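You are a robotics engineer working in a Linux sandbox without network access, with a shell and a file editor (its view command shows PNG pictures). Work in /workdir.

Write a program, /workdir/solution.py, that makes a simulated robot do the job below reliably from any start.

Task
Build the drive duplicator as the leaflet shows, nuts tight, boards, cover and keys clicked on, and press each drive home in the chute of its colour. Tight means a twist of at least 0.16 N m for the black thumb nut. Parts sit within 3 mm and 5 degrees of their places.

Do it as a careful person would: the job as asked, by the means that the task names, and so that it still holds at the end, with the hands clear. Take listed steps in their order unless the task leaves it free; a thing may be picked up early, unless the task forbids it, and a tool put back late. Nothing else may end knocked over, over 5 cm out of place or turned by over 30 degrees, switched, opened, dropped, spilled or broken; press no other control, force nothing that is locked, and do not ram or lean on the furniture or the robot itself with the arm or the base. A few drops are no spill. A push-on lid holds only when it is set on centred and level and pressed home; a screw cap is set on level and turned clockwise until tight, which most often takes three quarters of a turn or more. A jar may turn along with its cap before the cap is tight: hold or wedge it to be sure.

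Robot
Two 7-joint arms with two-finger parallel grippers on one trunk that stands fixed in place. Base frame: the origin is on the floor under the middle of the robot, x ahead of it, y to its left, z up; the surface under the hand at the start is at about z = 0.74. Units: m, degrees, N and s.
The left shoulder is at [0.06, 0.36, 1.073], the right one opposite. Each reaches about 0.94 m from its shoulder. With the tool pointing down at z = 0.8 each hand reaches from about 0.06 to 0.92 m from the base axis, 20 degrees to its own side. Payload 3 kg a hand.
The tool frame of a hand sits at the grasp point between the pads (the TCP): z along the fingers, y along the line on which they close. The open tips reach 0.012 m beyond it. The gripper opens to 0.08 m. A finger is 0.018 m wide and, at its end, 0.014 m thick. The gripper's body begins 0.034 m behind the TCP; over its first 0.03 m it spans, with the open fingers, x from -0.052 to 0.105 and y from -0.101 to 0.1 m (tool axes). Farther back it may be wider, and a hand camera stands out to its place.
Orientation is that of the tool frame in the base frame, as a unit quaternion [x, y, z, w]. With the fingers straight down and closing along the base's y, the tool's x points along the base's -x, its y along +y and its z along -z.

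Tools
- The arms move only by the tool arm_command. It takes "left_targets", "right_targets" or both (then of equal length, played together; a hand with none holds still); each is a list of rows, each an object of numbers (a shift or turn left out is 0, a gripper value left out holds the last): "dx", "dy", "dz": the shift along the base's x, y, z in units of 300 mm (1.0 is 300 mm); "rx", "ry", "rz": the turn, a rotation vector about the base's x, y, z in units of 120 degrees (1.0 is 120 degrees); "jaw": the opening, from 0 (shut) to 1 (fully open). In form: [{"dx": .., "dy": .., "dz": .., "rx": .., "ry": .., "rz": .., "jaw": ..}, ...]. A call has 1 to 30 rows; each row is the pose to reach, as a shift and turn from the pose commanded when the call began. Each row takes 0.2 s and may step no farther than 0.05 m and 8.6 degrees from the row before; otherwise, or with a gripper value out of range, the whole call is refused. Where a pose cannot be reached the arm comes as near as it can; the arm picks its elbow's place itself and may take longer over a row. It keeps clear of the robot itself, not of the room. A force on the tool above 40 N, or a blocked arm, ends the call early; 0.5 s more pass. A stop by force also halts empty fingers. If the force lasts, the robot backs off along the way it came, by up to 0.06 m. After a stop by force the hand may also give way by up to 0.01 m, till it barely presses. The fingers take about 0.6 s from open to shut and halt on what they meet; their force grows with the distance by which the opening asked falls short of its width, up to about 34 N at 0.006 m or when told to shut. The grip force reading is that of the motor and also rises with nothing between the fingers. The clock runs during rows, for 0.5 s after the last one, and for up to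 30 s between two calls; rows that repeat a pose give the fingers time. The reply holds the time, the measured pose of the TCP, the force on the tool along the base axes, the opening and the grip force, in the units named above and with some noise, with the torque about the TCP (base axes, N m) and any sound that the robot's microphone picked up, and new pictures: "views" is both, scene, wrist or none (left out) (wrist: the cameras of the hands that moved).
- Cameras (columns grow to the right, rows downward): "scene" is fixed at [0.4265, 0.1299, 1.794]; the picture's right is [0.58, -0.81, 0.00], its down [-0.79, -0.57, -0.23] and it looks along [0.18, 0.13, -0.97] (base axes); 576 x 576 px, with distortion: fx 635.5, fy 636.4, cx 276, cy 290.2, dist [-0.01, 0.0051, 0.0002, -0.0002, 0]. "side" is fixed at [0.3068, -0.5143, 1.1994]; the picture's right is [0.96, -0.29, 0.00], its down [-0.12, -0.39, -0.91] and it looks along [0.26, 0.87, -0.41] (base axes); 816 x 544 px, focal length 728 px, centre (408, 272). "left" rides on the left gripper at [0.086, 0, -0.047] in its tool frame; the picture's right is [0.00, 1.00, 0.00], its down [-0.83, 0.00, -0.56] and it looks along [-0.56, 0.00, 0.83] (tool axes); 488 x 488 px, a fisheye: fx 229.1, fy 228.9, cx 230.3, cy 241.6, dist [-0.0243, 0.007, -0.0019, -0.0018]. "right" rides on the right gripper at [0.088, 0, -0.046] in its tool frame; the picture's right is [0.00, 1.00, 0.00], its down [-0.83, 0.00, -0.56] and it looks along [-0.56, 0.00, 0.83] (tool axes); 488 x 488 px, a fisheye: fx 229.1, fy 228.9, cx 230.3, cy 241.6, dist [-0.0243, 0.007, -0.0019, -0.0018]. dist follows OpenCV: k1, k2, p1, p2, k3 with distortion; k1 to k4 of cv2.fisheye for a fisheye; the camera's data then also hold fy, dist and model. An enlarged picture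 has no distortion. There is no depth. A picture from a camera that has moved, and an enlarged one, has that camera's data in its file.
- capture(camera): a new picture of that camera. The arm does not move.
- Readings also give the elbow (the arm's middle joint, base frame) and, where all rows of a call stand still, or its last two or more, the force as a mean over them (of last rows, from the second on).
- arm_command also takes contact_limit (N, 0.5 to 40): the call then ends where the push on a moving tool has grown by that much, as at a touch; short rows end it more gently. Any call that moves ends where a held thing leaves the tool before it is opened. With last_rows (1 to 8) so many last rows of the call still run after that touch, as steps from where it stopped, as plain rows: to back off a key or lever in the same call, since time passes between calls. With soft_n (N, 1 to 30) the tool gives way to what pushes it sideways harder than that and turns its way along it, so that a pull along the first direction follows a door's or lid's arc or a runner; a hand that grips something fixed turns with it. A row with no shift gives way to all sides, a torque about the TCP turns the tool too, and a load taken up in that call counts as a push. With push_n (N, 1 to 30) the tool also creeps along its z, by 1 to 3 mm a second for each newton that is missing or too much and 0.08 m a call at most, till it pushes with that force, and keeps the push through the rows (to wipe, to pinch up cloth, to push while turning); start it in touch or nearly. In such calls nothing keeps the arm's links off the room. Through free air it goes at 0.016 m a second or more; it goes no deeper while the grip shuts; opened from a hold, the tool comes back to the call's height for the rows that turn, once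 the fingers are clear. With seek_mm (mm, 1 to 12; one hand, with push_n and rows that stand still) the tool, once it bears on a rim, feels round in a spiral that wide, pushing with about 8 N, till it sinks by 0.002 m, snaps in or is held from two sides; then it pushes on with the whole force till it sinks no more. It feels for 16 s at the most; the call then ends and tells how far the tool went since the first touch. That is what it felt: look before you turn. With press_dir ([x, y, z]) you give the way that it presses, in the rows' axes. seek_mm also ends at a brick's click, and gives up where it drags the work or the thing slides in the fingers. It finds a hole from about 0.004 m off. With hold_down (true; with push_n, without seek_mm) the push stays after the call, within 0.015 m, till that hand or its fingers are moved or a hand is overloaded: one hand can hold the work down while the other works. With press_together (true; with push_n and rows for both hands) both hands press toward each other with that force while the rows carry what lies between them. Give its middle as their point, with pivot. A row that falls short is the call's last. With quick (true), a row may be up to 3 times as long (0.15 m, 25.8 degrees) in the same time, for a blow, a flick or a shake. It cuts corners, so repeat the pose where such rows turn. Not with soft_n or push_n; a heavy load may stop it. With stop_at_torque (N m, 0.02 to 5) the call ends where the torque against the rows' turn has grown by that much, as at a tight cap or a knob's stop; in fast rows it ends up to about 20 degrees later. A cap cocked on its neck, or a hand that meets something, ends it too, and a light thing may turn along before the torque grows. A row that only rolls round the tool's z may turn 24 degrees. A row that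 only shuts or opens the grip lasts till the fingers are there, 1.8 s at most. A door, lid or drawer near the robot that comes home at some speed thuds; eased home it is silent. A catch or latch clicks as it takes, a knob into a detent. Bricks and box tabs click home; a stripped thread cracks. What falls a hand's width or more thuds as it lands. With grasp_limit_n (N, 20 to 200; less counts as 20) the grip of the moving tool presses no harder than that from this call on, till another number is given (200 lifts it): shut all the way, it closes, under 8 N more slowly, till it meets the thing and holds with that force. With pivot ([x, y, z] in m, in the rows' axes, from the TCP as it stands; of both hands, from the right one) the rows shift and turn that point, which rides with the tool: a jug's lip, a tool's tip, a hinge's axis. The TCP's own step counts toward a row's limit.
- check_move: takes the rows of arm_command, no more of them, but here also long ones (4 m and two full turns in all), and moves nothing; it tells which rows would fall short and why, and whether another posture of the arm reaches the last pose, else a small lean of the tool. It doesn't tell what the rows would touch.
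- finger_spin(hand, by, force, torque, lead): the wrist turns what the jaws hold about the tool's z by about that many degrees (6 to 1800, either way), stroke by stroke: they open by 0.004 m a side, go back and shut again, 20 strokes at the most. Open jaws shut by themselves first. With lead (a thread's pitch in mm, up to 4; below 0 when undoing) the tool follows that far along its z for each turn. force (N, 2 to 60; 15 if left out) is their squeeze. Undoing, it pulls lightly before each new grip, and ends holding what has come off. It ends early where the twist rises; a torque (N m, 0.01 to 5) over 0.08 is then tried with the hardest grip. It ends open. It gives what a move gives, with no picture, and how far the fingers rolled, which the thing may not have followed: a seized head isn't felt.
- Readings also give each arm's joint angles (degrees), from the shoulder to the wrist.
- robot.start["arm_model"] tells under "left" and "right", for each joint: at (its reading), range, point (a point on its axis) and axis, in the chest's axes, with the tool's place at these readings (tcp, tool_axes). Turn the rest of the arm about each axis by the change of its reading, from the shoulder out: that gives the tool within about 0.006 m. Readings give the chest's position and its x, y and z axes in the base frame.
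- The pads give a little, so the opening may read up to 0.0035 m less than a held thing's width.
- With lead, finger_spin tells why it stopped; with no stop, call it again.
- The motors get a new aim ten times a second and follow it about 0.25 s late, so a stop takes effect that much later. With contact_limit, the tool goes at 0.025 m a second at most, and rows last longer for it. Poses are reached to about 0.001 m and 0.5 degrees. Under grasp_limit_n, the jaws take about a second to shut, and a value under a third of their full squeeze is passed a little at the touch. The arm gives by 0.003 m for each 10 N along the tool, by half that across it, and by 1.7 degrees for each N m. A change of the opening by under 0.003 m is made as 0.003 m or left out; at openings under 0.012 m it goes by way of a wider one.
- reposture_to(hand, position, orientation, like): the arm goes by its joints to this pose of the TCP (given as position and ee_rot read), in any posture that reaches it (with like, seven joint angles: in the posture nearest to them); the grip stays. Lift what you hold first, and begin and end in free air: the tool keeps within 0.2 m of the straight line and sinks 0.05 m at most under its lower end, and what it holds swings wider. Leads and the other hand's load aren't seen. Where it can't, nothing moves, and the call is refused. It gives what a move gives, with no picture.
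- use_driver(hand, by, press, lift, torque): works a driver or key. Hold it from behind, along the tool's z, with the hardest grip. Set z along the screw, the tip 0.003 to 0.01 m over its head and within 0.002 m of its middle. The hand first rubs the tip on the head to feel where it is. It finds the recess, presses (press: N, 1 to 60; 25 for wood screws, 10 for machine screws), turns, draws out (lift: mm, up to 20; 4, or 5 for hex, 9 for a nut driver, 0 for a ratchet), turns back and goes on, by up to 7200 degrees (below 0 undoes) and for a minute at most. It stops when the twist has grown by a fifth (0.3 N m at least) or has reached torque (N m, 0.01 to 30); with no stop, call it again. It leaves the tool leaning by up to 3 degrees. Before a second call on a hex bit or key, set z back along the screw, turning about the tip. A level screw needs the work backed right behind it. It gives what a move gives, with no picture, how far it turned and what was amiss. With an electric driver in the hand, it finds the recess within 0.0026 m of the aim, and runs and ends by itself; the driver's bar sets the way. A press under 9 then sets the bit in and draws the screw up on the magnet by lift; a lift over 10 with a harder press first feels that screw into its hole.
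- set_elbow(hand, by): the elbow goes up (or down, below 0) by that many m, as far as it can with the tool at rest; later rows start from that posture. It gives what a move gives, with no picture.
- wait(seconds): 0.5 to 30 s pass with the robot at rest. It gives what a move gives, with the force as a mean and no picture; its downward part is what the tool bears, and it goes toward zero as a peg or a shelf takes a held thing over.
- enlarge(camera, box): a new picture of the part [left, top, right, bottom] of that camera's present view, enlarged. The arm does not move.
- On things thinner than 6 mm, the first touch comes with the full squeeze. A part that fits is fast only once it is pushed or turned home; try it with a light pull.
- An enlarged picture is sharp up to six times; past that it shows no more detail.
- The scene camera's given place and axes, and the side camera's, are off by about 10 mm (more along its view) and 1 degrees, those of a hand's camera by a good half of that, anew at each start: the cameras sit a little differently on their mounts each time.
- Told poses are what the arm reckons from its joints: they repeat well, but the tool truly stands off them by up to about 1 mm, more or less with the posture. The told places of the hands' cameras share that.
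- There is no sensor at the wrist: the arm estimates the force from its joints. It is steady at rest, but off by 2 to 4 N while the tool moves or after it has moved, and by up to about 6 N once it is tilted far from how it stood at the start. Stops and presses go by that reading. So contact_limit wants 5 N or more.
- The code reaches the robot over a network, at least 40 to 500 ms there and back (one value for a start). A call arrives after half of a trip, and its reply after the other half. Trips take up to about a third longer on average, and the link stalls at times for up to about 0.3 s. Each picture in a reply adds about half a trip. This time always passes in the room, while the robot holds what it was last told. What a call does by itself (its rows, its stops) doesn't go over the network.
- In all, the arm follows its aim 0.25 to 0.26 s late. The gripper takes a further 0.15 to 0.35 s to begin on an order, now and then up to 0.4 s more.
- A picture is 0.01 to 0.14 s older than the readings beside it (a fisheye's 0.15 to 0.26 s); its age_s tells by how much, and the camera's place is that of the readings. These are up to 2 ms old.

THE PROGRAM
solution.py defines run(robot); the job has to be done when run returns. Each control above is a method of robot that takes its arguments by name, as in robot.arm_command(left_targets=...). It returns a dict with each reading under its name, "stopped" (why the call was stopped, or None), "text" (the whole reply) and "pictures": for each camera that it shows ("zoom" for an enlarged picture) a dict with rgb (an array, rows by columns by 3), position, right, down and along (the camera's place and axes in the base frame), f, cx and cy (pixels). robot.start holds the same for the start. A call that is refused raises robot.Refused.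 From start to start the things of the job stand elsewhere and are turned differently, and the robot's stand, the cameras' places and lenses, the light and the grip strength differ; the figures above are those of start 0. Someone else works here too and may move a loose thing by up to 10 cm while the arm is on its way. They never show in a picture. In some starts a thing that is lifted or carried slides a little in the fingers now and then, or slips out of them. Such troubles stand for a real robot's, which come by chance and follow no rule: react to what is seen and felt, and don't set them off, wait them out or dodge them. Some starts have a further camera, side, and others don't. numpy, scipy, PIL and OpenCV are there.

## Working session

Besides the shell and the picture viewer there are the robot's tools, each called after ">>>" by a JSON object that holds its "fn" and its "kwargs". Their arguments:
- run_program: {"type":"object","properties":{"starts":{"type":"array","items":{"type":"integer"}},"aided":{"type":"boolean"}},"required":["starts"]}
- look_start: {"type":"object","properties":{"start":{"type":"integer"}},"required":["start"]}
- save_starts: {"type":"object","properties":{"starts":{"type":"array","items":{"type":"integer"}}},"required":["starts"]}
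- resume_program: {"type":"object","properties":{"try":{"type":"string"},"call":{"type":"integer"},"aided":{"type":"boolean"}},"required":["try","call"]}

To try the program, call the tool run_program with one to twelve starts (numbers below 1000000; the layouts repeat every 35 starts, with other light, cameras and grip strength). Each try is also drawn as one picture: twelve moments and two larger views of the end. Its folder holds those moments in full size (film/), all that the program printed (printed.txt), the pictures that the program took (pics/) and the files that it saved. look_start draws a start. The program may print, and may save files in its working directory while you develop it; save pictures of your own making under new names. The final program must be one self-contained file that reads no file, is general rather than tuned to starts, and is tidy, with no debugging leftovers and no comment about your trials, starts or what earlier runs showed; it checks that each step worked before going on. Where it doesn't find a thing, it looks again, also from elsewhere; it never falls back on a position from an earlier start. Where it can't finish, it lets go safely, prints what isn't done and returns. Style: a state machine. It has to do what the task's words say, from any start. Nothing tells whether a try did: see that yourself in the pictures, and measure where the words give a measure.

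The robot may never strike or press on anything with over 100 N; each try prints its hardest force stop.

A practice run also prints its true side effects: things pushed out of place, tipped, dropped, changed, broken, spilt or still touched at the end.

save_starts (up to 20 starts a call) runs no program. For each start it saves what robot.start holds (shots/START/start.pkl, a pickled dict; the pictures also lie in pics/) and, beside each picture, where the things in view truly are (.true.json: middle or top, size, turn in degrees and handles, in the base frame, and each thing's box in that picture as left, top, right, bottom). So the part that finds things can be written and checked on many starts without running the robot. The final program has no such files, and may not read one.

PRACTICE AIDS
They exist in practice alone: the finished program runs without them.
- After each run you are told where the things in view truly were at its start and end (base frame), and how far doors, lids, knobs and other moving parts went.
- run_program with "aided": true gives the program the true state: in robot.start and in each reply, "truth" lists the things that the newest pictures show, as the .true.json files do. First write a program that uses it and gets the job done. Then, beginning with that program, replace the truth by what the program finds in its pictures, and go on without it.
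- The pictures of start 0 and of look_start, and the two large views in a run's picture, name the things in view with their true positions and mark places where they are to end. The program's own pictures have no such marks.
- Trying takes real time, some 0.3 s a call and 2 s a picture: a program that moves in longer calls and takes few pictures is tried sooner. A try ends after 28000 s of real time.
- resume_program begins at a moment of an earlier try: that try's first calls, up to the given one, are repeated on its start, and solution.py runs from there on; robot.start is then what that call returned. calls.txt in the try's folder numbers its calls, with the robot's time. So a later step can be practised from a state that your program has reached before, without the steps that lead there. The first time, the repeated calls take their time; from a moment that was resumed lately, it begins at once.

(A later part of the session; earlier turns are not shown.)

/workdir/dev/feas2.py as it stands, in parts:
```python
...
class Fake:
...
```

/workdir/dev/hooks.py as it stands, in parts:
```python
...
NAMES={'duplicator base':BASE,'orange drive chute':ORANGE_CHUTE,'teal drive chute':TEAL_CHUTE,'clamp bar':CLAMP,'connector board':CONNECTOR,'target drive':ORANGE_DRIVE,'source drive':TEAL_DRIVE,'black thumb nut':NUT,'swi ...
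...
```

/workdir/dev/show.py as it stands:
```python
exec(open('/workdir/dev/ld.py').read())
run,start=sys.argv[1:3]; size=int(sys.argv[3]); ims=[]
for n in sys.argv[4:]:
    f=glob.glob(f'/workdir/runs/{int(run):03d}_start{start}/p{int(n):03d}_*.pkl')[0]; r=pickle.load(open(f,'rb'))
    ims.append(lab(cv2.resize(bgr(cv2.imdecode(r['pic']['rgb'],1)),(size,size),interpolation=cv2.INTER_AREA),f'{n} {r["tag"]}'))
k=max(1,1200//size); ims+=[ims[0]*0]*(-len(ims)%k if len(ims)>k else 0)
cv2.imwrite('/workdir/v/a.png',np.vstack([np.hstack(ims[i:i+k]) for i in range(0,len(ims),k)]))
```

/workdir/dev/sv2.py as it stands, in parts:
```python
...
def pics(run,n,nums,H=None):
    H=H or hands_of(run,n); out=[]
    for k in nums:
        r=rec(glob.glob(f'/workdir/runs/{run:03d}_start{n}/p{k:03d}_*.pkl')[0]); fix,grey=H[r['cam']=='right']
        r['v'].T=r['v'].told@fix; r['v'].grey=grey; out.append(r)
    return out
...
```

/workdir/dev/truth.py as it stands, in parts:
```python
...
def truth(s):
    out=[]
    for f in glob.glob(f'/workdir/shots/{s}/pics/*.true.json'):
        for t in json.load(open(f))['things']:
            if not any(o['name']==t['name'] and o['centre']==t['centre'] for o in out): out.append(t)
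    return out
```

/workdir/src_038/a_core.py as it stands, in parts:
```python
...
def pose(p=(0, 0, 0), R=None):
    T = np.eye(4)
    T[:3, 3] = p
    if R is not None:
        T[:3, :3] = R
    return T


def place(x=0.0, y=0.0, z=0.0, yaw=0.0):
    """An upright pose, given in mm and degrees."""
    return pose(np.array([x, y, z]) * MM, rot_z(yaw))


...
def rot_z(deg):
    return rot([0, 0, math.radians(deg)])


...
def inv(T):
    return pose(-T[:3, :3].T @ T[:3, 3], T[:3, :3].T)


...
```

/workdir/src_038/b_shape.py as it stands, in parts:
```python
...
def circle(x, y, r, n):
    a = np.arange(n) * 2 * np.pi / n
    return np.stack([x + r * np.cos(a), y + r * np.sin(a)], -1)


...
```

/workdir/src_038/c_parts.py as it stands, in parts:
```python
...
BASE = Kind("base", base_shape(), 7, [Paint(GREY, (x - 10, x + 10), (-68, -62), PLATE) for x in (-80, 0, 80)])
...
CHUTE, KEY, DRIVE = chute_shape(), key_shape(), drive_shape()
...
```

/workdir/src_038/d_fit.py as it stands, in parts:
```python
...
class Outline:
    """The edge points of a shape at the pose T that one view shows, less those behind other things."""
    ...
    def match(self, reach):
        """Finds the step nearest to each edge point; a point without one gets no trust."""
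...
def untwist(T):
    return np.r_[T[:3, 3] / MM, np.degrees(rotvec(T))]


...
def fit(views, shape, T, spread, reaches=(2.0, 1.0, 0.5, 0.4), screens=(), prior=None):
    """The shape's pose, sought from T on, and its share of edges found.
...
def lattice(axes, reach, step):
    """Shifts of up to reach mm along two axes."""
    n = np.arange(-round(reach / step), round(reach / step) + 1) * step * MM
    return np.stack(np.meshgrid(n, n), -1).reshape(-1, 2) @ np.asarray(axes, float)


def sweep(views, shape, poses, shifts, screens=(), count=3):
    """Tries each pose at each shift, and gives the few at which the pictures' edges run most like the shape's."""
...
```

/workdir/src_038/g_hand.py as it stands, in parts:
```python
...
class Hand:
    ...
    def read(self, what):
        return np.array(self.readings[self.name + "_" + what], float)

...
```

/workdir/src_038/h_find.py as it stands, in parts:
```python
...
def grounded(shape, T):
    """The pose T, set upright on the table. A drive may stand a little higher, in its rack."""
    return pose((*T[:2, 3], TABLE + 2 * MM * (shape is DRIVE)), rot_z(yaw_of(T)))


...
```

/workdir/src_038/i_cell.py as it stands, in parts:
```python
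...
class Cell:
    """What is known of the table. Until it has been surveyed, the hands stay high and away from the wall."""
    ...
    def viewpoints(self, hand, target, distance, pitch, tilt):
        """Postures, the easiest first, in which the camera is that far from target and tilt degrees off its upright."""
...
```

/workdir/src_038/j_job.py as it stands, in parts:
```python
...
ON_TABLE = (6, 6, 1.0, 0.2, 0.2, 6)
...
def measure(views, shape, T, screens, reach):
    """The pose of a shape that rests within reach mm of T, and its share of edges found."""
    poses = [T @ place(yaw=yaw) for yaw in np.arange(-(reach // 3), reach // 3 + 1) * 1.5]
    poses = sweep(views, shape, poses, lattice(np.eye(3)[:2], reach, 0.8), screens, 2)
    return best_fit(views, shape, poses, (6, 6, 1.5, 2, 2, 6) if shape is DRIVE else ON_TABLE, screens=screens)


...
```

```bash
cd /workdir; sed -n 1,75p runs/039_start70/log.txt | cut -c1-200; ls runs/039_start70 | grep -c survey
```

```text
   #1 2.2 r repo  [ 366.2 -220.  1099.4] F [0.  0.6 0.5] w80.0 g0 
   #2 4.7 r repo  [ 250.2 -479.9 1179.6] F [0.1 0.6 0.7] w80.0 g0 
   #3 7.4 l repo  [ 514.6  361.2 1065.6] F [-0.2  1.7  0.3] w80.0 g0 
   #15 12.3 l arm_  [ 514.3  315.6 1066. ] F [-0.9  2.3  2. ] w80.0 g0 
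   #18 15.7 l arm_  [ 469.2  359.9 1065.3] F [-2.4  1.4  0. ] w80.0 g0 
   #21 20.4 l repo  [ 681.4  178.8 1066.3] F [-1.8  1.1  0.4] w80.0 g0 
   #33 25.2 l arm_  [ 680.2  134.2 1065.9] F [-1.8  2.6  1.3] w80.0 g0 
   #36 28.7 l arm_  [ 637.8  177.4 1066.4] F [-2.8  1.7 -0.2] w80.0 g0 
   #39 35.2 l repo  [ 719.8  357.7 1065.9] F [-0.6 -1.9  0. ] w80.0 g0 
   #51 40.1 l arm_  [ 719.4  313.1 1066.1] F [-2.3 -0.4  0.3] w80.0 g0 
   #54 42.7 l arm_  [ 674.8  358.1 1066.4] F [-0.1 -0.6 -0.7] w80.0 g0 
   #57 46.8 l repo  [ 462.   368.7 1143.2] F [-2.6  0.5  0.3] w80.0 g0 
   #58 49.3 l repo  [ 250.2  380.1 1219.5] F [-0.5  0.8  1.4] w80.0 g0 
   #59 51.6 r repo  [ 374.4 -244.5 1122.7] F [ 0.7 -0.7  1.4] w80.0 g0 
   #60 54.0 r repo  [ 498.9   -8.6 1066.2] F [0.4 0.1 0.4] w80.0 g0 
   #72 58.7 r arm_  [ 499.5   35.4 1066.2] F [ 0.1 -0.7  0.5] w80.0 g0 
   #75 61.3 r arm_  [ 453.5   -9.  1066.5] F [0.4 0.8 2.3] w80.0 g0 
   #78 67.5 r repo  [ 700.2   78.1 1066.7] F [-0.6  0.5  0.6] w80.0 g0 
   #90 72.2 r arm_  [ 699.9  123.1 1066.9] F [ 0.3 -0.9  0.6] w80.0 g0 
   #93 74.9 r arm_  [ 654.5   78.3 1067.4] F [2.  0.3 0.1] w80.0 g0 
   #96 78.0 r repo  [ 676.  -160.4 1066.7] F [-0.1  1.3  1. ] w80.0 g0 
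   #108 82.7 r arm_  [ 676.4 -115.  1067.2] F [0.1 1.  0.6] w80.0 g0 
   #111 85.3 r arm_  [ 630.5 -159.7 1066.3] F [-0.1 -0.7  0.2] w80.0 g0 
   #114 92.3 r repo  [ 607.8   40.2 1032.7] F [0.  0.1 0.2] w80.0 g0 
   #115 94.0 r repo  [ 585.8  237.2 1000.3] F [ 0.9 -0.8  1.6] w80.0 g0 
   #120 97.5 r repo  [ 575.1  256.6 1000.3] F [-0.2  0.1  0.6] w80.0 g0 
!! TROUBLE in survey : the right camera did not make out the base
!! after recover: [] missing ['connector board', 'connector board', 'teal chute', 'orange chute', 'clamp bar', 'clamp bar', 'thumb nut', 'thumb nut', 'switch board', 'display', 'cover', 'white key', '
   #124 102.6 r repo  [ 466.5   11.3 1059.2] F [ 0.1  0.3 -1. ] w80.0 g0 
   #125 104.6 r repo  [ 357.9 -234.9 1119.1] F [1.  0.3 1.2] w80.0 g0 
   #126 107.1 r repo  [ 249.7 -479.6 1180.2] F [ 0.7 -0.9  0.4] w80.0 g0 
   #127 108.8 l repo  [ 382.7  370.3 1142.5] F [-1.2  3.2  1.3] w80.0 g0 
   #128 110.7 l repo  [ 514.8  359.9 1065. ] F [-1.3  1.9 -0.1] w80.0 g0 
   #140 115.5 l arm_  [ 514.3  315.4 1066.1] F [-2.1  1.8  0.5] w80.0 g0 
   #143 118.4 l arm_  [ 470.9  360.  1065.2] F [1.  1.7 1.8] w80.0 g0 
   #146 122.3 l repo  [ 681.   178.5 1065.8] F [-3.2  1.9  2.4] w80.0 g0 
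   #158 127.1 l arm_  [ 680.4  133.4 1066.1] F [-1.5  2.3  0.7] w80.0 g0 
   #161 130.6 l arm_  [ 636.8  176.9 1066.1] F [-1.2  2.3  1.3] w80.0 g0 
   #164 136.4 l repo  [ 719.5  357.  1065.9] F [-1.9 -0.2 -0.4] w80.0 g0 
   #176 141.8 l arm_  [ 719.   313.2 1065.5] F [-1.2  0.5  0.2] w80.0 g0 
   #179 144.6 l arm_  [ 675.3  357.  1066.7] F [-0.5  0.3  0.4] w80.0 g0 
   #182 148.7 l repo  [ 462.6  368.5 1143.3] F [-1.   1.6 -0.8] w80.0 g0 
   #183 151.1 l repo  [ 249.9  380.3 1219.7] F [-1.4  1.5  1. ] w80.0 g0 
   #184 153.5 r repo  [ 374.2 -243.7 1123. ] F [ 0.6 -0.1  0.6] w80.0 g0 
   #185 155.9 r repo  [ 499.3   -8.9 1066.2] F [-0.1  0.  -0.1] w80.0 g0 
   #197 160.7 r arm_  [ 498.9   35.8 1066.1] F [0.7 0.6 0.7] w80.0 g0 
   #200 163.5 r arm_  [ 455.3   -9.3 1066.6] F [-0.4 -1.3 -0.1] w80.0 g0 
   #203 169.6 r repo  [ 700.2   78.  1066.8] F [-0.8  0.3  1.2] w80.0 g0 
   #215 174.4 r arm_  [ 700.1  123.4 1066.9] F [ 0.1 -0.3  1.3] w80.0 g0 
   #218 177.1 r arm_  [ 654.8   78.1 1066.9] F [-0.4 -0.8  0.7] w80.0 g0 
   #221 180.1 r repo  [ 675.8 -160.4 1066.6] F [ 0.1 -0.5  1.1] w80.0 g0 
   #233 184.8 r arm_  [ 676.1 -114.7 1066.4] F [2.4 0.5 1.1] w80.0 g0 
   #236 187.4 r arm_  [ 631.1 -159.6 1066.5] F [ 0.8  1.5 -0.1] w80.0 g0 
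   #239 194.1 r repo  [ 608.6   39.2 1032.5] F [0.7 0.  1.7] w80.0 g0 
   #240 195.9 r repo  [585.8 237.2 999.6] F [0.5 0.4 0.2] w80.0 g0 
   #245 199.3 r repo  [574.4 257.  999.3] F [-0.1  0.8  1.2] w80.0 g0 
!! TROUBLE in survey : the right camera did not make out the base
!! after recover: [] missing ['connector board', 'connector board', 'teal chute', 'orange chute', 'clamp bar', 'clamp bar', 'thumb nut', 'thumb nut', 'switch board', 'display', 'cover', 'white key', '
   #249 204.5 r repo  [ 466.6   11.2 1060. ] F [0.8 0.7 1.3] w80.0 g0 
   #250 206.5 r repo  [ 357.9 -234.8 1119.7] F [-0.3  0.9  1.1] w80.0 g0 
   #251 209.0 r repo  [ 249.6 -480.  1179.9] F [1.2 0.6 0.6] w80.0 g0 
   #252 210.7 l repo  [ 382.2  371.4 1142.3] F [-2.9  0.7 -0.2] w80.0 g0 
   #253 212.4 l repo  [ 514.4  360.5 1065.8] F [-1.7  0.9  0.8] w80.0 g0 
   #265 217.3 l arm_  [ 514.5  315.8 1065.8] F [-0.4  3.1  0.7] w80.0 g0 
   #268 220.7 l arm_  [ 470.4  359.9 1065.5] F [-1.9  2.   1.3] w80.0 g0 
   #271 224.9 l repo  [ 681.2  177.9 1066. ] F [-1.3  2.4  0.3] w80.0 g0 
   #283 229.8 l arm_  [ 681.1  133.5 1066. ] F [-1.1  2.4  1.7] w80.0 g0 
   #286 232.5 l arm_  [ 636.2  177.8 1064.6] F [-1.2  0.4  0.9] w80.0 g0 
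   #289 238.4 l repo  [ 719.9  357.7 1065.9] F [-1.3  1.4  0.3] w80.0 g0 
   #301 243.2 l arm_  [ 720.3  312.3 1066.2] F [-1.1  1.1 -0.3] w80.0 g0 
   #304 246.2 l arm_  [ 674.8  357.8 1065.7] F [-1.4 -0.5  0. ] w80.0 g0 
   #307 250.2 l repo  [ 462.7  368.9 1143. ] F [-2.   0.   0.9] w80.0 g0 
   #308 252.7 l repo  [ 250.2  379.6 1219.7] F [-0.9  1.5  1. ] w80.0 g0 
   #309 255.0 r repo  [ 374.4 -244.7 1122.6] F [ 1.1 -1.5  1.6] w80.0 g0 
   #310 257.4 r repo  [ 498.5   -8.6 1066.5] F [0.2 0.5 0.6] w80.0 g0 
328
```

```bash
cd /workdir; cat > /tmp/a.py <<'E'
exec(open("/workdir/dev/sv2.py").read())
B=np.array([[t['centre'][:2] for t in truth(n) if NAMES.get(t['name']) is BASE][0] for n in range(35)])
print(B.min(0),B.max(0)); print(np.round(B[np.argsort(-B[:,1])][:8],3).tolist())
cell=Cell(Fake(0))
for h in cell.hands:
  print(h.name)
  for y in (-0.1,0,0.1,0.2,0.25,0.3,0.35,0.4):
    print(y,[[len(cell.viewpoints(h,np.array([x,y,0.75]),d,p,t)) for d,p,t in ((0.31,-20,0),(0.31,5,25),(0.33,15,40))] for x in (0.5,0.6,0.7,0.8)])
E
OMP_NUM_THREADS=1 python3 /tmp/a.py
```

```text
[0.444 0.01 ] [0.687 0.275]
[[0.637, 0.275], [0.612, 0.228], [0.687, 0.228], [0.674, 0.193], [0.647, 0.173], [0.648, 0.173], [0.63, 0.17], [0.629, 0.169]]
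left
-0.1 [[16, 15, 11], [11, 15, 10], [7, 9, 9], [4, 0, 6]]
0 [[16, 14, 15], [16, 15, 11], [8, 13, 10], [4, 6, 8]]
0.1 [[16, 15, 12], [16, 15, 14], [11, 15, 11], [7, 9, 9]]
0.2 [[14, 15, 11], [16, 15, 14], [14, 15, 11], [8, 11, 10]]
0.25 [[15, 15, 10], [16, 15, 14], [16, 15, 11], [7, 12, 10]]
0.3 [[14, 15, 8], [16, 15, 12], [16, 15, 9], [9, 12, 8]]
0.35 [[10, 15, 4], [12, 15, 8], [12, 14, 6], [6, 13, 6]]
0.4 [[7, 9, 3], [10, 9, 6], [10, 9, 5], [6, 7, 5]]
right
-0.1 [[16, 15, 12], [16, 15, 14], [11, 15, 11], [7, 9, 9]]
0 [[16, 14, 15], [15, 15, 11], [8, 13, 10], [4, 6, 8]]
0.1 [[15, 15, 11], [11, 15, 10], [7, 9, 9], [4, 0, 6]]
0.2 [[6, 12, 8], [5, 10, 7], [4, 0, 7], [1, 0, 3]]
0.25 [[4, 8, 6], [4, 6, 6], [3, 0, 5], [0, 0, 1]]
0.3 [[3, 0, 5], [3, 0, 5], [1, 0, 4], [0, 0, 0]]
0.35 [[1, 0, 4], [2, 0, 4], [0, 0, 2], [0, 0, 0]]
0.4 [[0, 0, 1], [0, 0, 1], [0, 0, 0], [0, 0, 0]]
```

```bash
cd /workdir; grep -n '^!!\|^==\|sight' runs/039_start75/log.txt | cut -c1-200 | tail -32;  grep -n '^!!\|^==\|sight\|align\|touch\|seek' runs/039_start93/log.txt | cut -c1-200 | grep -A32 'white key ->' | head -60
```

```text
374:== display -> display left cost 1.57 w 18.00 at [ 2.  0. 21.] z [-0.21  0.   -0.98] askew 0 call 831 pic 231 t 1475
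378:  sight 1.00 0.74 true-est [ 0.3 -1.3  0.8] y-0.3 foot0.0
401:== cover -> cover left cost 7.93 w 39.00 at [-68.   0.  16.] z [ 0.5  -0.   -0.87] askew 0 call 865 pic 242 t 1517
405:  sight 1.00 0.00 true-est [ 0.  -0.6 -0.3] y-0.3 foot0.0
438:== white key -> white key left cost 0.74 w 15.00 at [ 0.  0. 14.] z [ 0.  0. -1.] askew 0 call 911 pic 255 t 1585
443:  sight 1.00 0.89 true-est [-0.3 -0.2 -0.6] y0.0 foot0.0
469:== yellow key -> yellow key left cost 0.78 w 15.00 at [ 0.  0. 14.] z [ 0.  0. -1.] askew 0 call 954 pic 271 t 1637
474:  sight 1.00 0.78 
497:== red key -> red key left cost 0.81 w 15.00 at [ 0.  0. 14.] z [ 0.  0. -1.] askew 0 call 991 pic 284 t 1684
501:  sight 0.98 0.85 true-est [ 0.7  1.5 -0.2] y0.0 foot0.0
525:== orange drive -> orange drive left cost 0.27 w 26.00 at [  0.   0. 138.] z [ 0.  0. -1.] askew 0 call 1035 pic 304 t 1736
529:  sight 0.98 0.90 true-est [ 1.   0.1 -0.6] y0.1 foot0.0
559:== teal drive -> teal drive left cost 3.07 w 26.00 at [ -2.   0. 139.] z [ 0.17  0.   -0.98] askew 0 call 1074 pic 312 t 1790
562:  sight 0.41 0.75 true-est [  1.5 -11.4   0.8] y2.0 foot4.0
563:!! TROUBLE in sight : the teal drive is not where it was
568:!! leads [[743.0, -125.0], [720.0, -3.0], [781.0, -49.0]] for ['teal drive']
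574:!! face teal drive lead 0.97 pics 0 err [0]
575:!! after recover: [('source drive', [749, -57, 817], -84.0, 0)] missing []
576:== teal drive -> teal drive left cost 3.06 w 26.00 at [ -2.   0. 139.] z [ 0.17  0.   -0.98] askew 0 call 1113 pic 334 t 1829
584:  sight 0.50 0.87 true-est [0.6 3.6 1.1] y-1.0 foot4.0
585:!! TROUBLE in sight : the teal drive is not where it was
590:!! leads [[743.0, -124.0], [744.0, -15.0], [645.0, 284.0]] for ['teal drive']
594:!! face teal drive lead 1.00 pics 0 err [0]
595:!! after recover: [('source drive', [749, -57, 817], -84.0, 0)] missing []
596:== teal drive -> teal drive right cost 3.19 w 26.00 at [  2.  -0. 139.] z [-0.17  0.   -0.98] askew 0 call 1155 pic 356 t 1867
599:  sight 0.49 0.74 true-est [-1.4 -5.7  2.7] y0.9 foot4.0
600:!! TROUBLE in sight : the teal drive is not where it was
605:!! leads [[742.0, -98.0], [721.0, -4.0]] for ['teal drive']
625:!! face teal drive lead 0.95 pics 0 err [0]
626:!! after recover: [('source drive', [749, -57, 817], -84.0, 0)] missing []
627:== teal drive -> teal drive left cost 6.06 w 26.00 at [ -4.   0. 140.] z [ 0.34 -0.   -0.94] askew 0 call 1274 pic 438 t 2000
634:  sight 0.95 0.73 true-est [ 0.9 -2.7  1.7] y0.3 foot4.0
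452:== white key -> white key left cost 0.90 w 15.00 at [ 0.  0. 14.] z [ 0.  0. -1.] askew 0 call 922 pic 259 t 1683
455:  sight 0.42 0.89 true-est [ 3.1  6.9 -0. ] y0.0 foot0.0
456:!! TROUBLE in sight : the white key is not where it was
460:!! leads [] for ['white key']
472:!! examine white key [494. 300.] 280 -> True white key z0.1 t0 y-1  true [(0, 133.0, 6)] 20s
473:!! after recover: [('white key cap', [493, 300, 746], 133.0, 0)] missing []
474:== white key -> white key left cost 0.90 w 15.00 at [ 0.  0. 14.] z [ 0.  0. -1.] askew 0 call 971 pic 283 t 1745
477:  sight 0.41 0.96 true-est [ 5.1  4.7 -0.6] y0.0 foot0.0
478:!! TROUBLE in sight : the white key is not where it was
482:!! leads [] for ['white key']
494:!! examine white key [493. 301.] 304 -> True white key z0.2 t0 y5  true [(0, 133.0, 6)] 22s
495:!! after recover: [('white key cap', [493, 300, 746], 133.0, 0)] missing []
496:== white key -> white key left cost 0.90 w 15.00 at [ 0.  0. 14.] z [ 0.  0. -1.] askew 0 call 1020 pic 307 t 1819
499:  sight 0.44 0.87 true-est [-2.2  8.8  0.1] y0.0 foot0.0
500:!! TROUBLE in sight : the white key is not where it was
504:!! leads [] for ['white key']
528:!! examine white key [493. 300.] 388 -> True white key z0.4 t0 y1  true [(0, 133.0, 6)] 30s
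529:!! after recover: [('white key cap', [493, 300, 746], 133.0, 0)] missing []
530:== white key -> white key left cost 0.90 w 15.00 at [ 0.  0. 14.] z [ 0.  0. -1.] askew 0 call 1147 pic 391 t 2029
533:  sight 0.54 0.76 true-est [-6.7 -3.1  0.4] y0.0 foot0.0
540:  align 0.97 0.81 [-7.25  0.14  0.18 -0.61 -1.97 -0.  ] true-est [-0.6 -0.6 -1.2] y0.0 foot52.0 base true-est [-0.1 -0.5 -0.7] y-0.3 foot0.0
543:  align 0.76 0.81 [-7.1   0.35  0.22  0.23 -2.67  0.06] true-est [-0.1 -0.3 -1.4] y0.0 foot37.0 base true-est [-0.1 -0.3 -1. ] y-0.4 foot0.0
548:  touch 3.74 true-est [-0.   0.4 -0.7] y0.0 foot32.0 inB [  2.5 -47.2  32. ] y-79.0
549:   #1175 1739.3 l arm_ {'push_n': 10, 'press_dir': [0, 0, -1], 'seek_mm': 4} [622.2 131.5 787.1] F [-1.7 -0.8  7.9] w13.7 g39 the left tool went since the first touch: [0.0007, 0.001, 0.0001]
551:  seek 3.66 true-est [-0.2  0.8 -0.7] y0.0 foot32.0 inB [  0.6 -46.1  32. ] y-79.0
553:  align 0.85 0.82 [-6.91  0.28  0.12  0.24 -3.95  0.09] true-est [ 0.3 -1.2 -0.4] y0.0 foot41.0 base true-est [ 0.  -0.6 -0.7] y-0.4 foot0.0
556:  align 0.81 0.80 [-6.85  0.36  0.14  0.44 -4.24  0.11] true-est [-0.5 -0.7 -0.7] y0.0 foot38.0 base true-est [-0.  -0.4 -0.7] y-0.4 foot0.0
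561:  touch 3.40 true-est [-0.6  0.7 -0.1] y0.0 foot32.0 inB [  2.5 -48.2  32. ] y-80.0
562:   #1197 1776.0 l arm_ {'push_n': 10, 'press_dir': [0, 0, -1], 'seek_mm': 4} [620.8 130.1 786.6] F [-1.4 -2.2  9.6] w13.7 g39 the left tool went since the first touch: [-0.0003, 0.0001, -0.0001]
564:  seek 3.73 true-est [-0.4  0.7 -0.5] y0.0 foot32.0 inB [  1.5 -48.1  32. ] y-81.0
566:  align 0.94 0.82 [-6.81  0.18  0.06  0.01 -4.59  0.07] true-est [ 0.2 -0.9 -0.7] y0.0 foot40.0 base true-est [ 0.  -0.5 -0.6] y-0.4 foot0.0
569:  align 0.83 0.80 [-6.73  0.43  0.1   1.29 -4.99  0.37] true-est [-0.3 -1.2 -0.8] y0.0 foot38.0 base true-est [-0.1 -0.6 -0.7] y-0.3 foot0.0
574:  touch 3.84 true-est [ 0.1  0.8 -0.6] y0.0 foot32.0 inB [  2.5 -47.2  32. ] y-80.0
575:   #1219 1812.8 l arm_ {'push_n': 10, 'press_dir': [0, 0, -1], 'seek_mm': 4} [620.5 130.1 786.8] F [-1.9  2.3 10.6] w13.7 g39 the left tool went since the first touch: [-0.0008, 0.0004, -0.0002]
577:  seek 3.74 true-est [ 0.2  0.6 -0.4] y0.0 foot32.0 inB [  2.5 -48.2  32. ] y-80.0
579:!! TROUBLE in insert : the white key did not go into its place
583:!! after recover: [('white key cap', [619, 125, 841], -167.0, 1), ('white key cap', [642, 101, 1056], -92.0, 16), ('white key cap', [540, 21, 1056], -112.0, 16)] missing []
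592:== white key -> white key right cost 0.75 w 15.00 at [ 0.  0. 14.] z [ 0.  0. -1.] askew 0 call 1257 pic 443 t 2298
599:  sight 1.00 0.97 true-est [ 2.1  0.9 -0.4] y0.0 foot0.0
606:  align 0.98 0.90 [-0.04  0.42 -0.49  0.56 -2.53  0.02] true-est [2.3 0.1 0.5] y0.0 foot53.0 base true-est [ 1.9  1.1 -0.3] y0.3 foot0.0
609:  align 0.99 0.88 [-0.13  0.46 -0.52  0.42 -2.07 -0.  ] true-est [ 2.  -0.7  0.1] y0.0 foot38.0 base true-est [ 2.   0.8 -0.4] y0.2 foot0.0
614:  touch -0.80 true-est [ 0.3 -0.6 -0.4] y0.0 foot27.0 inB [  1.5 -47.1  27. ] y8.0
621:== orange drive -> orange drive right cost 0.52 w 26.00 at [  0.   0. 138.] z [ 0.  0. -1.] askew 0 call 1298 pic 459 t 2359
626:  sight 0.92 0.77 true-est [1.5 0.1 0.2] y0.8 foot4.0
636:  align 0.96 0.90 [0.19 0.14 0.17 0.2  0.25 0.55] true-est [ 1.5 -0.1 -0.2] y0.9 foot82.0 base true-est [0.5 1.4 0.5] y0.3 foot0.0
639:  align 0.98 0.90 [0.16 0.12 0.14 0.19 0.27 0.58] true-est [1.6 0.1 0.2] y1.0 foot67.0 base true-est [0.5 1.3 0.5] y0.3 foot0.0
644:  touch -1.47 true-est [-0.1 -0.2 -1.6] y0.5 foot21.0 inB [ 1.3  5.9 21. ] y0.0
666:== teal drive -> teal drive right cost 3.86 w 26.00 at [  4.  -0. 140.] z [-0.34  0.   -0.94] askew 0 call 1351 pic 470 t 2452
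673:  sight 0.80 0.72 true-est [ 1.  -0.3  0.1] y1.0 foot4.0
681:  align 0.95 0.90 [-0.53  0.17 -0.28  0.59  0.33  0.83] true-est [ 1.1 -0.  -0.6] y0.7 foot83.0 base true-est [ 1.   1.  -0.2] y0.6 foot0.0
686:  touch -1.86 true-est [-0.2 -0.6 -0. ] y0.7 foot23.0 inB [ 0.6 50.  23. ] y0.0
```

```bash
cd /workdir; python3 dev/show.py 39 93 330 259 283 307 391 ; cp v/a.png v/b.png;  python3 dev/show.py 39 75 330 312 313 334 335 356 357 438 439; ls runs/039_start75/p31[2-4]* runs/039_start75/p33[4-6]* runs/039_start75/p35[6-8]*
```

```text
runs/039_start75/p312_sight.pkl
runs/039_start75/p313_sight.pkl
runs/039_start75/p314_recover.pkl
runs/039_start75/p334_sight.pkl
runs/039_start75/p335_sight.pkl
runs/039_start75/p336_recover.pkl
runs/039_start75/p356_sight.pkl
runs/039_start75/p357_sight.pkl
runs/039_start75/p358_recover.pkl
```

View /workdir/v/b.png

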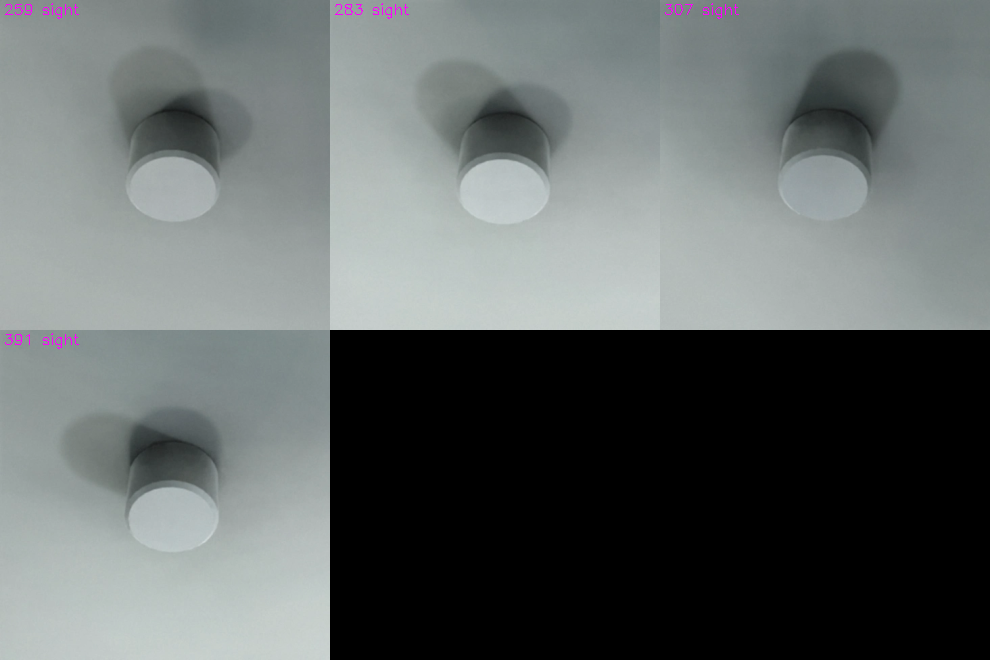

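View /workdir/v/a.png

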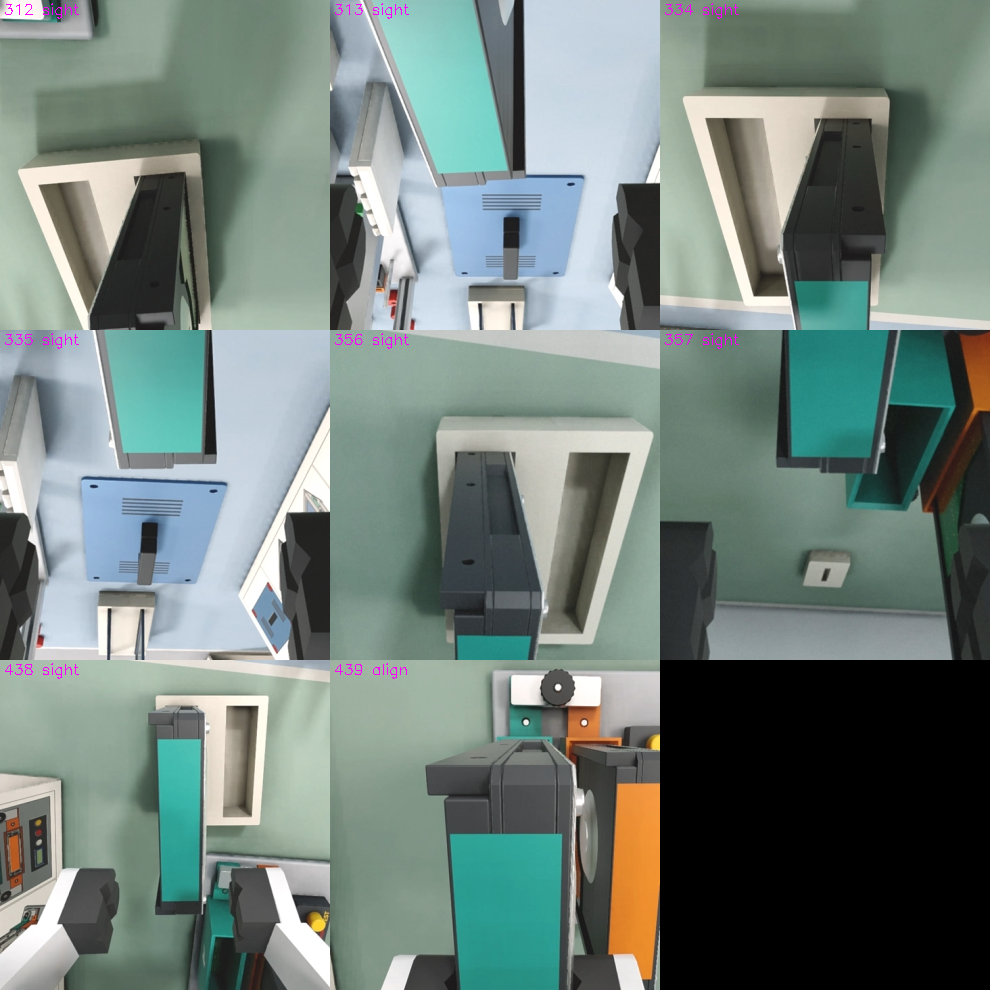

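```bash
cd /workdir; cat > /tmp/a.py <<'E'
exec(open("/workdir/dev/sv2.py").read())
np.set_printoptions(precision=2,suppress=True)
def true_pose(r,kind):
    t=[t for t in r['truth'] if NAMES.get(t['name']) is kind][0]
    return pose([*t['centre'][:2],t['foot_top_z'][0]],rot_z(t['yaw']))
K={k.name:k for k in NAMES.values()}
for n,name,groups in ((93,'white key',[[259],[283],[307],[391]]),(75,'teal drive',[[312,313],[334,335],[356,357],[438]])):
  for g in groups:
    R=pics(39,n,g); V=[r['v'] for r in R]; kind=K[name]; T=true_pose(R[0],kind); sh=kind.shape
    F,s=fit(V,sh,T,(6, 6, 1.5, 2, 2, 6) if sh is DRIVE else ON_TABLE,(1.5,1,.5,.4))
    print(n,g,'from truth',round(s,2),untwist(inv(T)@F),[round(Outline(v,sh,F).scale,1) for v in V],[len(Outline(v,sh,F).index) for v in V])
    G=grounded(sh,T)
    M,s=measure(V,sh,G,[],12); print('   measure',round(s,2),untwist(inv(T)@M))
    print('   sweep',[untwist(inv(T)@P)[[0,1,5]] for P in sweep(V,sh,[G@place(yaw=y) for y in np.arange(-4,5)*1.5],lattice(np.eye(3)[:2],12,0.8),[],4)])
E
OMP_NUM_THREADS=1 python3 /tmp/a.py
```

```text
93 [259] from truth 0.91 [ 0.53 -0.88  0.82 -0.03  0.01 -0.01] [9.0] [124]
   measure 0.46 [-3.62  8.4   0.04 -0.01 -0.    1.5 ]
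   sweep [array([-3.67,  7.8 ,  1.5 ]), array([-3.67,  7.8 ,  4.5 ]), array([-3.67,  7.8 , -6.  ]), array([-3.67,  7.8 , -3.  ])]
93 [283] from truth 0.88 [ 0.66 -1.12  0.69 -0.02 -0.01 -0.01] [9.0] [125]
   measure 0.86 [ 0.75 -2.91  2.48 -0.    0.01 -6.23]
   sweep [array([ 0.62, -1.68, -6.  ]), array([ 0.62, -1.68,  6.  ]), array([ 0.62, -1.68,  1.5 ]), array([ 0.62, -1.68,  4.5 ])]
93 [307] from truth 0.91 [ 0.8  -0.94  0.89 -0.05  0.01 -0.03] [9.0] [125]
   measure 0.44 [-6.08  3.52  0.54 -0.   -0.01  4.49]
   sweep [array([-6.36,  3.74,  0.  ]), array([-6.36,  3.74,  4.5 ]), array([-6.36,  3.74, -3.  ]), array([-6.36,  3.74,  6.  ])]
93 [391] from truth 0.95 [ 0.37 -1.14  0.67 -0.03 -0.02  0.31] [8.9] [124]
   measure 0.57 [-2.41 -7.07 -0.29  0.    0.01  0.67]
   sweep [array([-2.57, -7.45, -4.5 ]), array([-2.57, -7.45,  3.  ]), array([-2.57, -7.45,  6.  ]), array([-2.57, -7.45, -1.5 ])]
75 [312, 313] from truth 0.66 [-0.18 -0.14  0.92  0.15 -0.34 -0.54] [3.1, 6.1] [245, 172]
   measure 0.69 [ 0.77  0.29  0.13  0.52  0.29 -0.33]
   sweep [array([ 5.49, -1.38,  0.  ]), array([ 6.28, -1.46, -1.5 ]), array([ 6.11, -3.06,  1.5 ]), array([ 6.2 , -2.26, -3.  ])]
75 [334, 335] from truth 0.63 [ 0.46 -0.62  0.92 -0.06 -0.46 -0.22] [4.1, 6.5] [278, 127]
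   measure 0.59 [ 3.39 -0.32 -0.71 -0.03 -0.48 -0.2 ]
   sweep [array([ 3.18, -0.33,  0.  ]), array([ 5.49, -1.38,  1.5 ]), array([ 3.1 , -1.13, -1.5 ]), array([ 3.02, -1.93, -3.  ])]
75 [356, 357] from truth 0.59 [0.31 0.76 0.57 0.3  0.22 0.32] [3.9, 6.4] [285, 133]
   measure 0.55 [-5.47  1.46 -2.26  0.32  0.57 -1.46]
   sweep [array([-4.69,  1.3 ,  0.  ]), array([-4.77,  0.5 , -1.5 ]), array([-5.57,  0.59, -3.  ]), array([-4.69,  1.3 ,  1.5 ])]
75 [438] from truth 0.98 [ 0.41 -0.15 -0.1   0.26 -0.64 -0.23] [3.1] [256]
   measure 0.96 [-4.   -0.02 -1.7   0.35  0.93 -0.29]
   sweep [array([-1.67, -0.63,  0.  ]), array([-1.76, -1.42, -1.5 ]), array([-1.76, -1.42,  1.5 ]), array([-1.67, -0.63, -3.  ])]
```

```bash
cd /workdir; grep -n "def drive_shape" -A28 src/c_parts.py; cat > /tmp/a.py <<'E'
exec(open("/workdir/dev/sv2.py").read())
def true_pose(r,kind):
    t=[t for t in r['truth'] if NAMES.get(t['name']) is kind][0]
    return pose([*t['centre'][:2],t['foot_top_z'][0]],rot_z(t['yaw']))
K={k.name:k for k in NAMES.values()}
ims=[]
for g in ([334,335],[356,357]):
    R=pics(39,75,g); V=[r['v'] for r in R]; kind=K['teal drive']; T=true_pose(R[0],kind); sh=kind.shape
    F,s=fit(V,sh,T,(6, 6, 1.5, 2, 2, 6),(1.5,1,.5,.4))
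    for v in V:
        o=Outline(v,sh,F); o.match(max(2,.5*o.scale)); im=v.rgb.copy(); near=(np.abs(o.offset)<0.7+0.25*o.scale)&(o.trust>.3)
        for p,ok in zip(o.uv,near): cv2.circle(im,tuple(np.round(p).astype(int).tolist()),2,(0,255,0) if ok else (255,0,0),-1)
        ims.append(cv2.resize(im,(520,520)))
cv2.imwrite('v/a.png',np.vstack([np.hstack(ims[:2]),np.hstack(ims[2:])])[...,::-1])
E
OMP_NUM_THREADS=1 python3 /tmp/a.py
```

```text
115:def drive_shape():
116-    s = Shape(1.5)
117-    s.solids += [Solid(rectangle(-50.8, 50.8, -11, 13), 0, 144), Solid(rectangle(-46, 46, -13, 0), 0, 141),
118-                 Solid(rectangle(-44, 44, -10, 10), 144, 147)]
119-    s.rim(rectangle(-40.2, 40.2, -9.3, 9.3), 147)
120-    s.edge((-45, -11, 144.2), (45, -11, 144.2), UP, (0, -1, 0), weight=0.3)
121-    for x in (-50.8, 50.8):
122-        out = (np.sign(x), 0, 0)
123-        s.edge((40.2 * out[0], -8.5, 147), (40.2 * out[0], 8.5, 147), UP, out, weight=2)
124-        s.edge((x, 13, 1), (x, 13, 143), out, (0, 1, 0), weight=0.3)
125-        s.edge((x, -10.5, 1), (x, -10.5, 141), out, out, weight=0.15)
126-        s.edge((x, -9, 143.8), (x, 12, 143.8), UP, out, weight=0.5)
127-        s.edge((x, -9, 0), (x, 12, 0), -UP, out, weight=1.5)
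128-        rail = [(out[0] * u, v, 144) for u, v in ((45.9, 10), (45.9, 12.8), (50, 12.8))]
129-        for p, q in zip(rail, rail[1:]):
130-            s.edge(p, q, UP, UP, weight=5)
131-        for hole in (circle(6.7, z, 1.6, 8) for z in (28.5, 70.1, 130.1)):
132-            for p, q in zip(hole, np.roll(hole, -1, 0)):
133-                s.edge((x, *p), (x, *q), out, out, weight=2.5)
134-    return s.done()
135-
136-
137-class Grip:
138-    """A way to hold a part: the tool's pose T in the part's frame and the width between the pads.
139-
140-    The tips are at (x, y, z) in mm. They close along the part's y, or along its x for a yaw of 90. Where reach or room
141-    is short, the hand meets the part askew, at the pose `first`. The part then lines up with the pads more or less.
142-    The hand comes straight down, or along the fingers if they have to slant into an opening."""
143-
```

View /workdir/v/a.png

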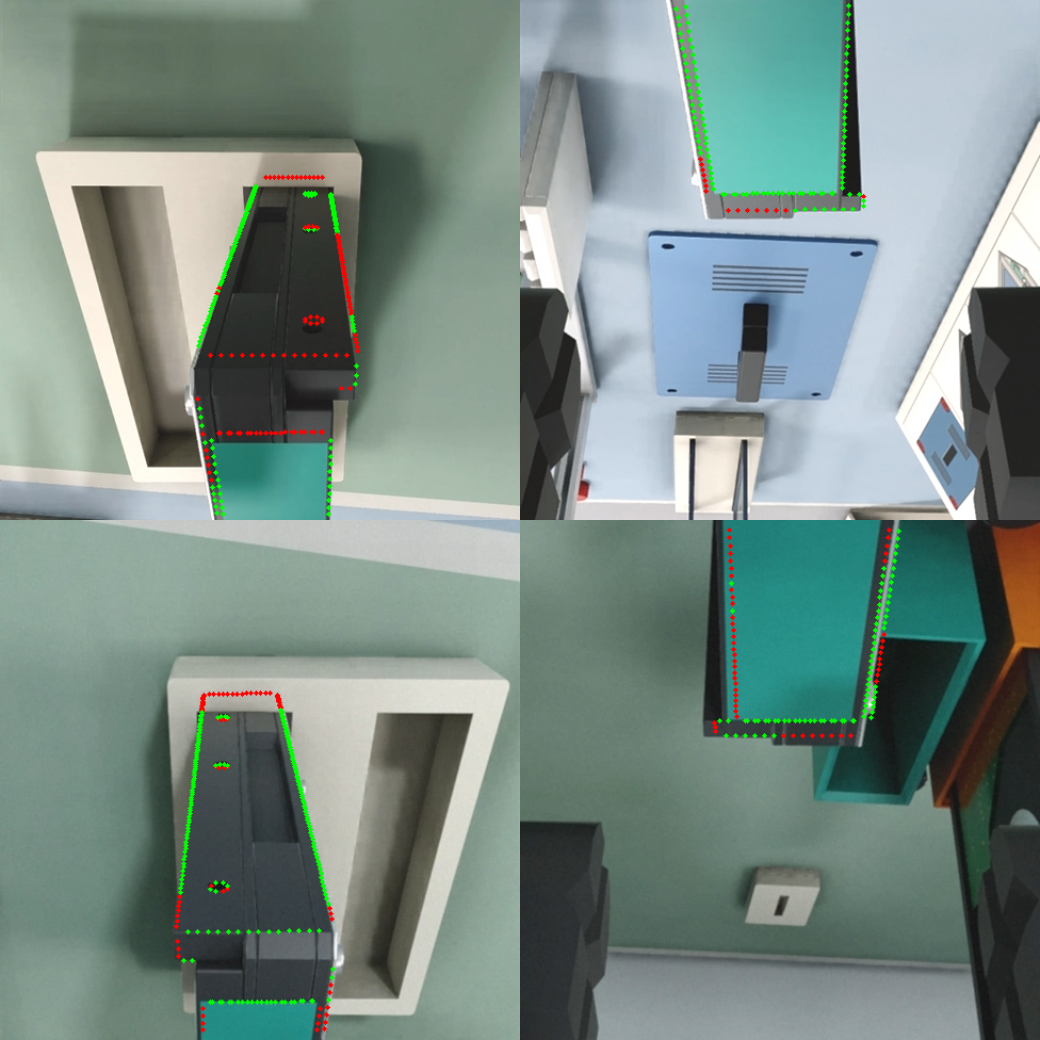

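```bash
cd /workdir; cat > /tmp/a.py <<'E'
exec(open("/workdir/dev/sv2.py").read())
np.set_printoptions(precision=2,suppress=True)
def true_pose(r,kind):
    t=[t for t in r['truth'] if NAMES.get(t['name']) is kind][0]
    return pose([*t['centre'][:2],t['foot_top_z'][0]],rot_z(t['yaw'])),t
K={k.name:k for k in NAMES.values()}
for g in ([312,313],[334,335],[356,357],[438]):
    R=pics(39,75,g); V=[r['v'] for r in R]; kind=K['teal drive']; T,t=true_pose(R[0],kind); sh=kind.shape
    print(t['foot_top_z'],t['tilt'],[v.T[:3,3]*1e3 for v in V])
    out=[]
    for dz in (-6,-4,-2,0,2):
      for dx in (-4,-2,0,2,4):
        F,s=fit(V,sh,T@place(x=dx,z=dz),(6, 6, 6, 2, 2, 6),(2,1.5,1,.5,.4)); out.append((s,untwist(inv(T)@F)))
    out.sort(key=lambda o:-o[0]); print(g,[(round(s,2),x) for s,x in out[:3]])
    for v in V:
        F,s=fit([v],sh,T,(6, 6, 6, 2, 2, 6),(3,2,1.5,1,.5,.4)); print('   single',round(s,2),untwist(inv(T)@F))
E
OMP_NUM_THREADS=1 python3 /tmp/a.py; sed -n 559,563p runs/039_start75/log.txt | cut -c1-200;  sed -n 576,585p runs/039_start75/log.txt | cut -c1-200; grep -h "sight" runs/03[2-9]*/log.txt -B6 | grep -A7 "^== .* drive" | grep "  sight" | awk '{print $2}' | sort -n | tr '\n' ' '
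```

```text
[0.744, 0.891] 0 [array([761.28,  50.09, 963.83]), array([761.28,  50.09, 963.83])]
[312, 313] [(np.float64(0.77), array([ 0.11,  0.7 ,  0.44,  0.64,  0.27, -0.3 ])), (np.float64(0.71), array([-4.01,  0.05,  2.61,  0.05, -0.01, -0.04])), (np.float64(0.64), array([-0.03,  0.17,  0.9 ,  0.29, -0.42, -0.5 ]))]
   single 0.77 [-0.04  0.81  2.39 -0.16 -0.    1.97]
   single 0.98 [ 0.83  0.87  0.34  0.72 -0.17 -0.15]
[0.744, 0.891] 0 [array([745.72,  26.58, 960.78]), array([745.62,  26.48, 960.68])]
[334, 335] [(np.float64(0.8), array([ 0.04, -1.2 ,  0.53, -0.24,  0.37, -0.37])), (np.float64(0.8), array([ 0.04, -1.2 ,  0.53, -0.24,  0.37, -0.37])), (np.float64(0.67), array([ 0.32, -0.69,  0.84, -0.07, -0.26, -0.25]))]
   single 0.84 [ 0.05 -1.22  0.58 -0.26  0.35 -0.35]
   single 0.85 [-4.44 -0.94  1.96 -0.27  1.96 -0.69]
[0.744, 0.891] 0 [array([ 764.76, -154.81,  965.6 ]), array([ 764.86, -154.91,  965.6 ])]
[356, 357] [(np.float64(0.72), array([ 1.35,  0.01,  0.94, -0.04, -0.03,  0.78])), (np.float64(0.68), array([ 1.84, -0.08,  1.13, -0.11, -0.15,  0.56])), (np.float64(0.67), array([ 1.2 ,  1.36, -0.44,  0.16, -0.32, -0.41]))]
   single 0.78 [ 1.21  1.18  0.32  0.17 -0.14 -0.2 ]
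   single 0.91 [ 7.62  1.28  4.92  0.28  0.86 -0.51]
[0.744, 0.891] 0 [array([ 750.76, -111.55, 1001.71])]
[438] [(np.float64(0.97), array([-0.47,  0.36, -0.44,  0.47, -0.32, -0.21])), (np.float64(0.97), array([-0.42,  0.3 , -0.42,  0.44, -0.34, -0.21])), (np.float64(0.97), array([-0.39,  0.3 , -0.41,  0.44, -0.35, -0.21]))]
   single 0.97 [-0.17  0.14 -0.32  0.38 -0.43 -0.22]
== teal drive -> teal drive left cost 3.07 w 26.00 at [ -2.   0. 139.] z [ 0.17  0.   -0.98] askew 0 call 1074 pic 312 t 1790
   #1075 1440.9 l repo  [758.9 -32.1 938.9] F [-0.1  0.8  2.6] w39.9 g0 
   #1076 1442.4 l arm_  [759.1 -31.9 939.3] F [-0.8  0.6  2.4] w36.0 g0 
  sight 0.41 0.75 true-est [  1.5 -11.4   0.8] y2.0 foot4.0
!! TROUBLE in sight : the teal drive is not where it was
== teal drive -> teal drive left cost 3.06 w 26.00 at [ -2.   0. 139.] z [ 0.17  0.   -0.98] askew 0 call 1113 pic 334 t 1829
   #1114 1479.3 r repo  [ 469.7 -137.9 1104.2] F [ 0.4 -1.2  1. ] w80.1 g0 
   #1115 1481.2 r repo  [ 359.2 -309.4 1142. ] F [ 1.5 -0.2 -3. ] w80.1 g0 
   #1116 1483.3 r repo  [ 250.1 -480.1 1180. ] F [ 1.3  0.7 -0.2] w80.1 g0 
   #1117 1485.2 l repo  [ 417.3  234.5 1125.6] F [-0.7  1.1  1.7] w36.0 g0 
   #1118 1487.2 l repo  [ 583.4   89.5 1031.5] F [-2.  -0.5  2.7] w36.0 g0 
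   #1119 1489.9 l repo  [750.1 -55.9 937.7] F [-1.5  0.9  1.7] w36.0 g0 
   #1120 1490.9 l arm_  [750.1 -55.8 937.8] F [-1.4  0.8  1.7] w36.0 g0 
  sight 0.50 0.87 true-est [0.6 3.6 1.1] y-1.0 foot4.0
!! TROUBLE in sight : the teal drive is not where it was
0.41 0.49 0.60 0.68 0.69 0.75 0.78 0.79 0.82 0.83 0.84 0.87 0.88 0.88 0.89 0.89 0.91 0.92 0.92 0.92 0.93 0.93 0.93 0.95 0.95 0.96 0.96 0.97 0.97 0.98 0.98 0.98 0.98 0.98 0.98 0.99 0.99 0.99 0.99 1.00 
```

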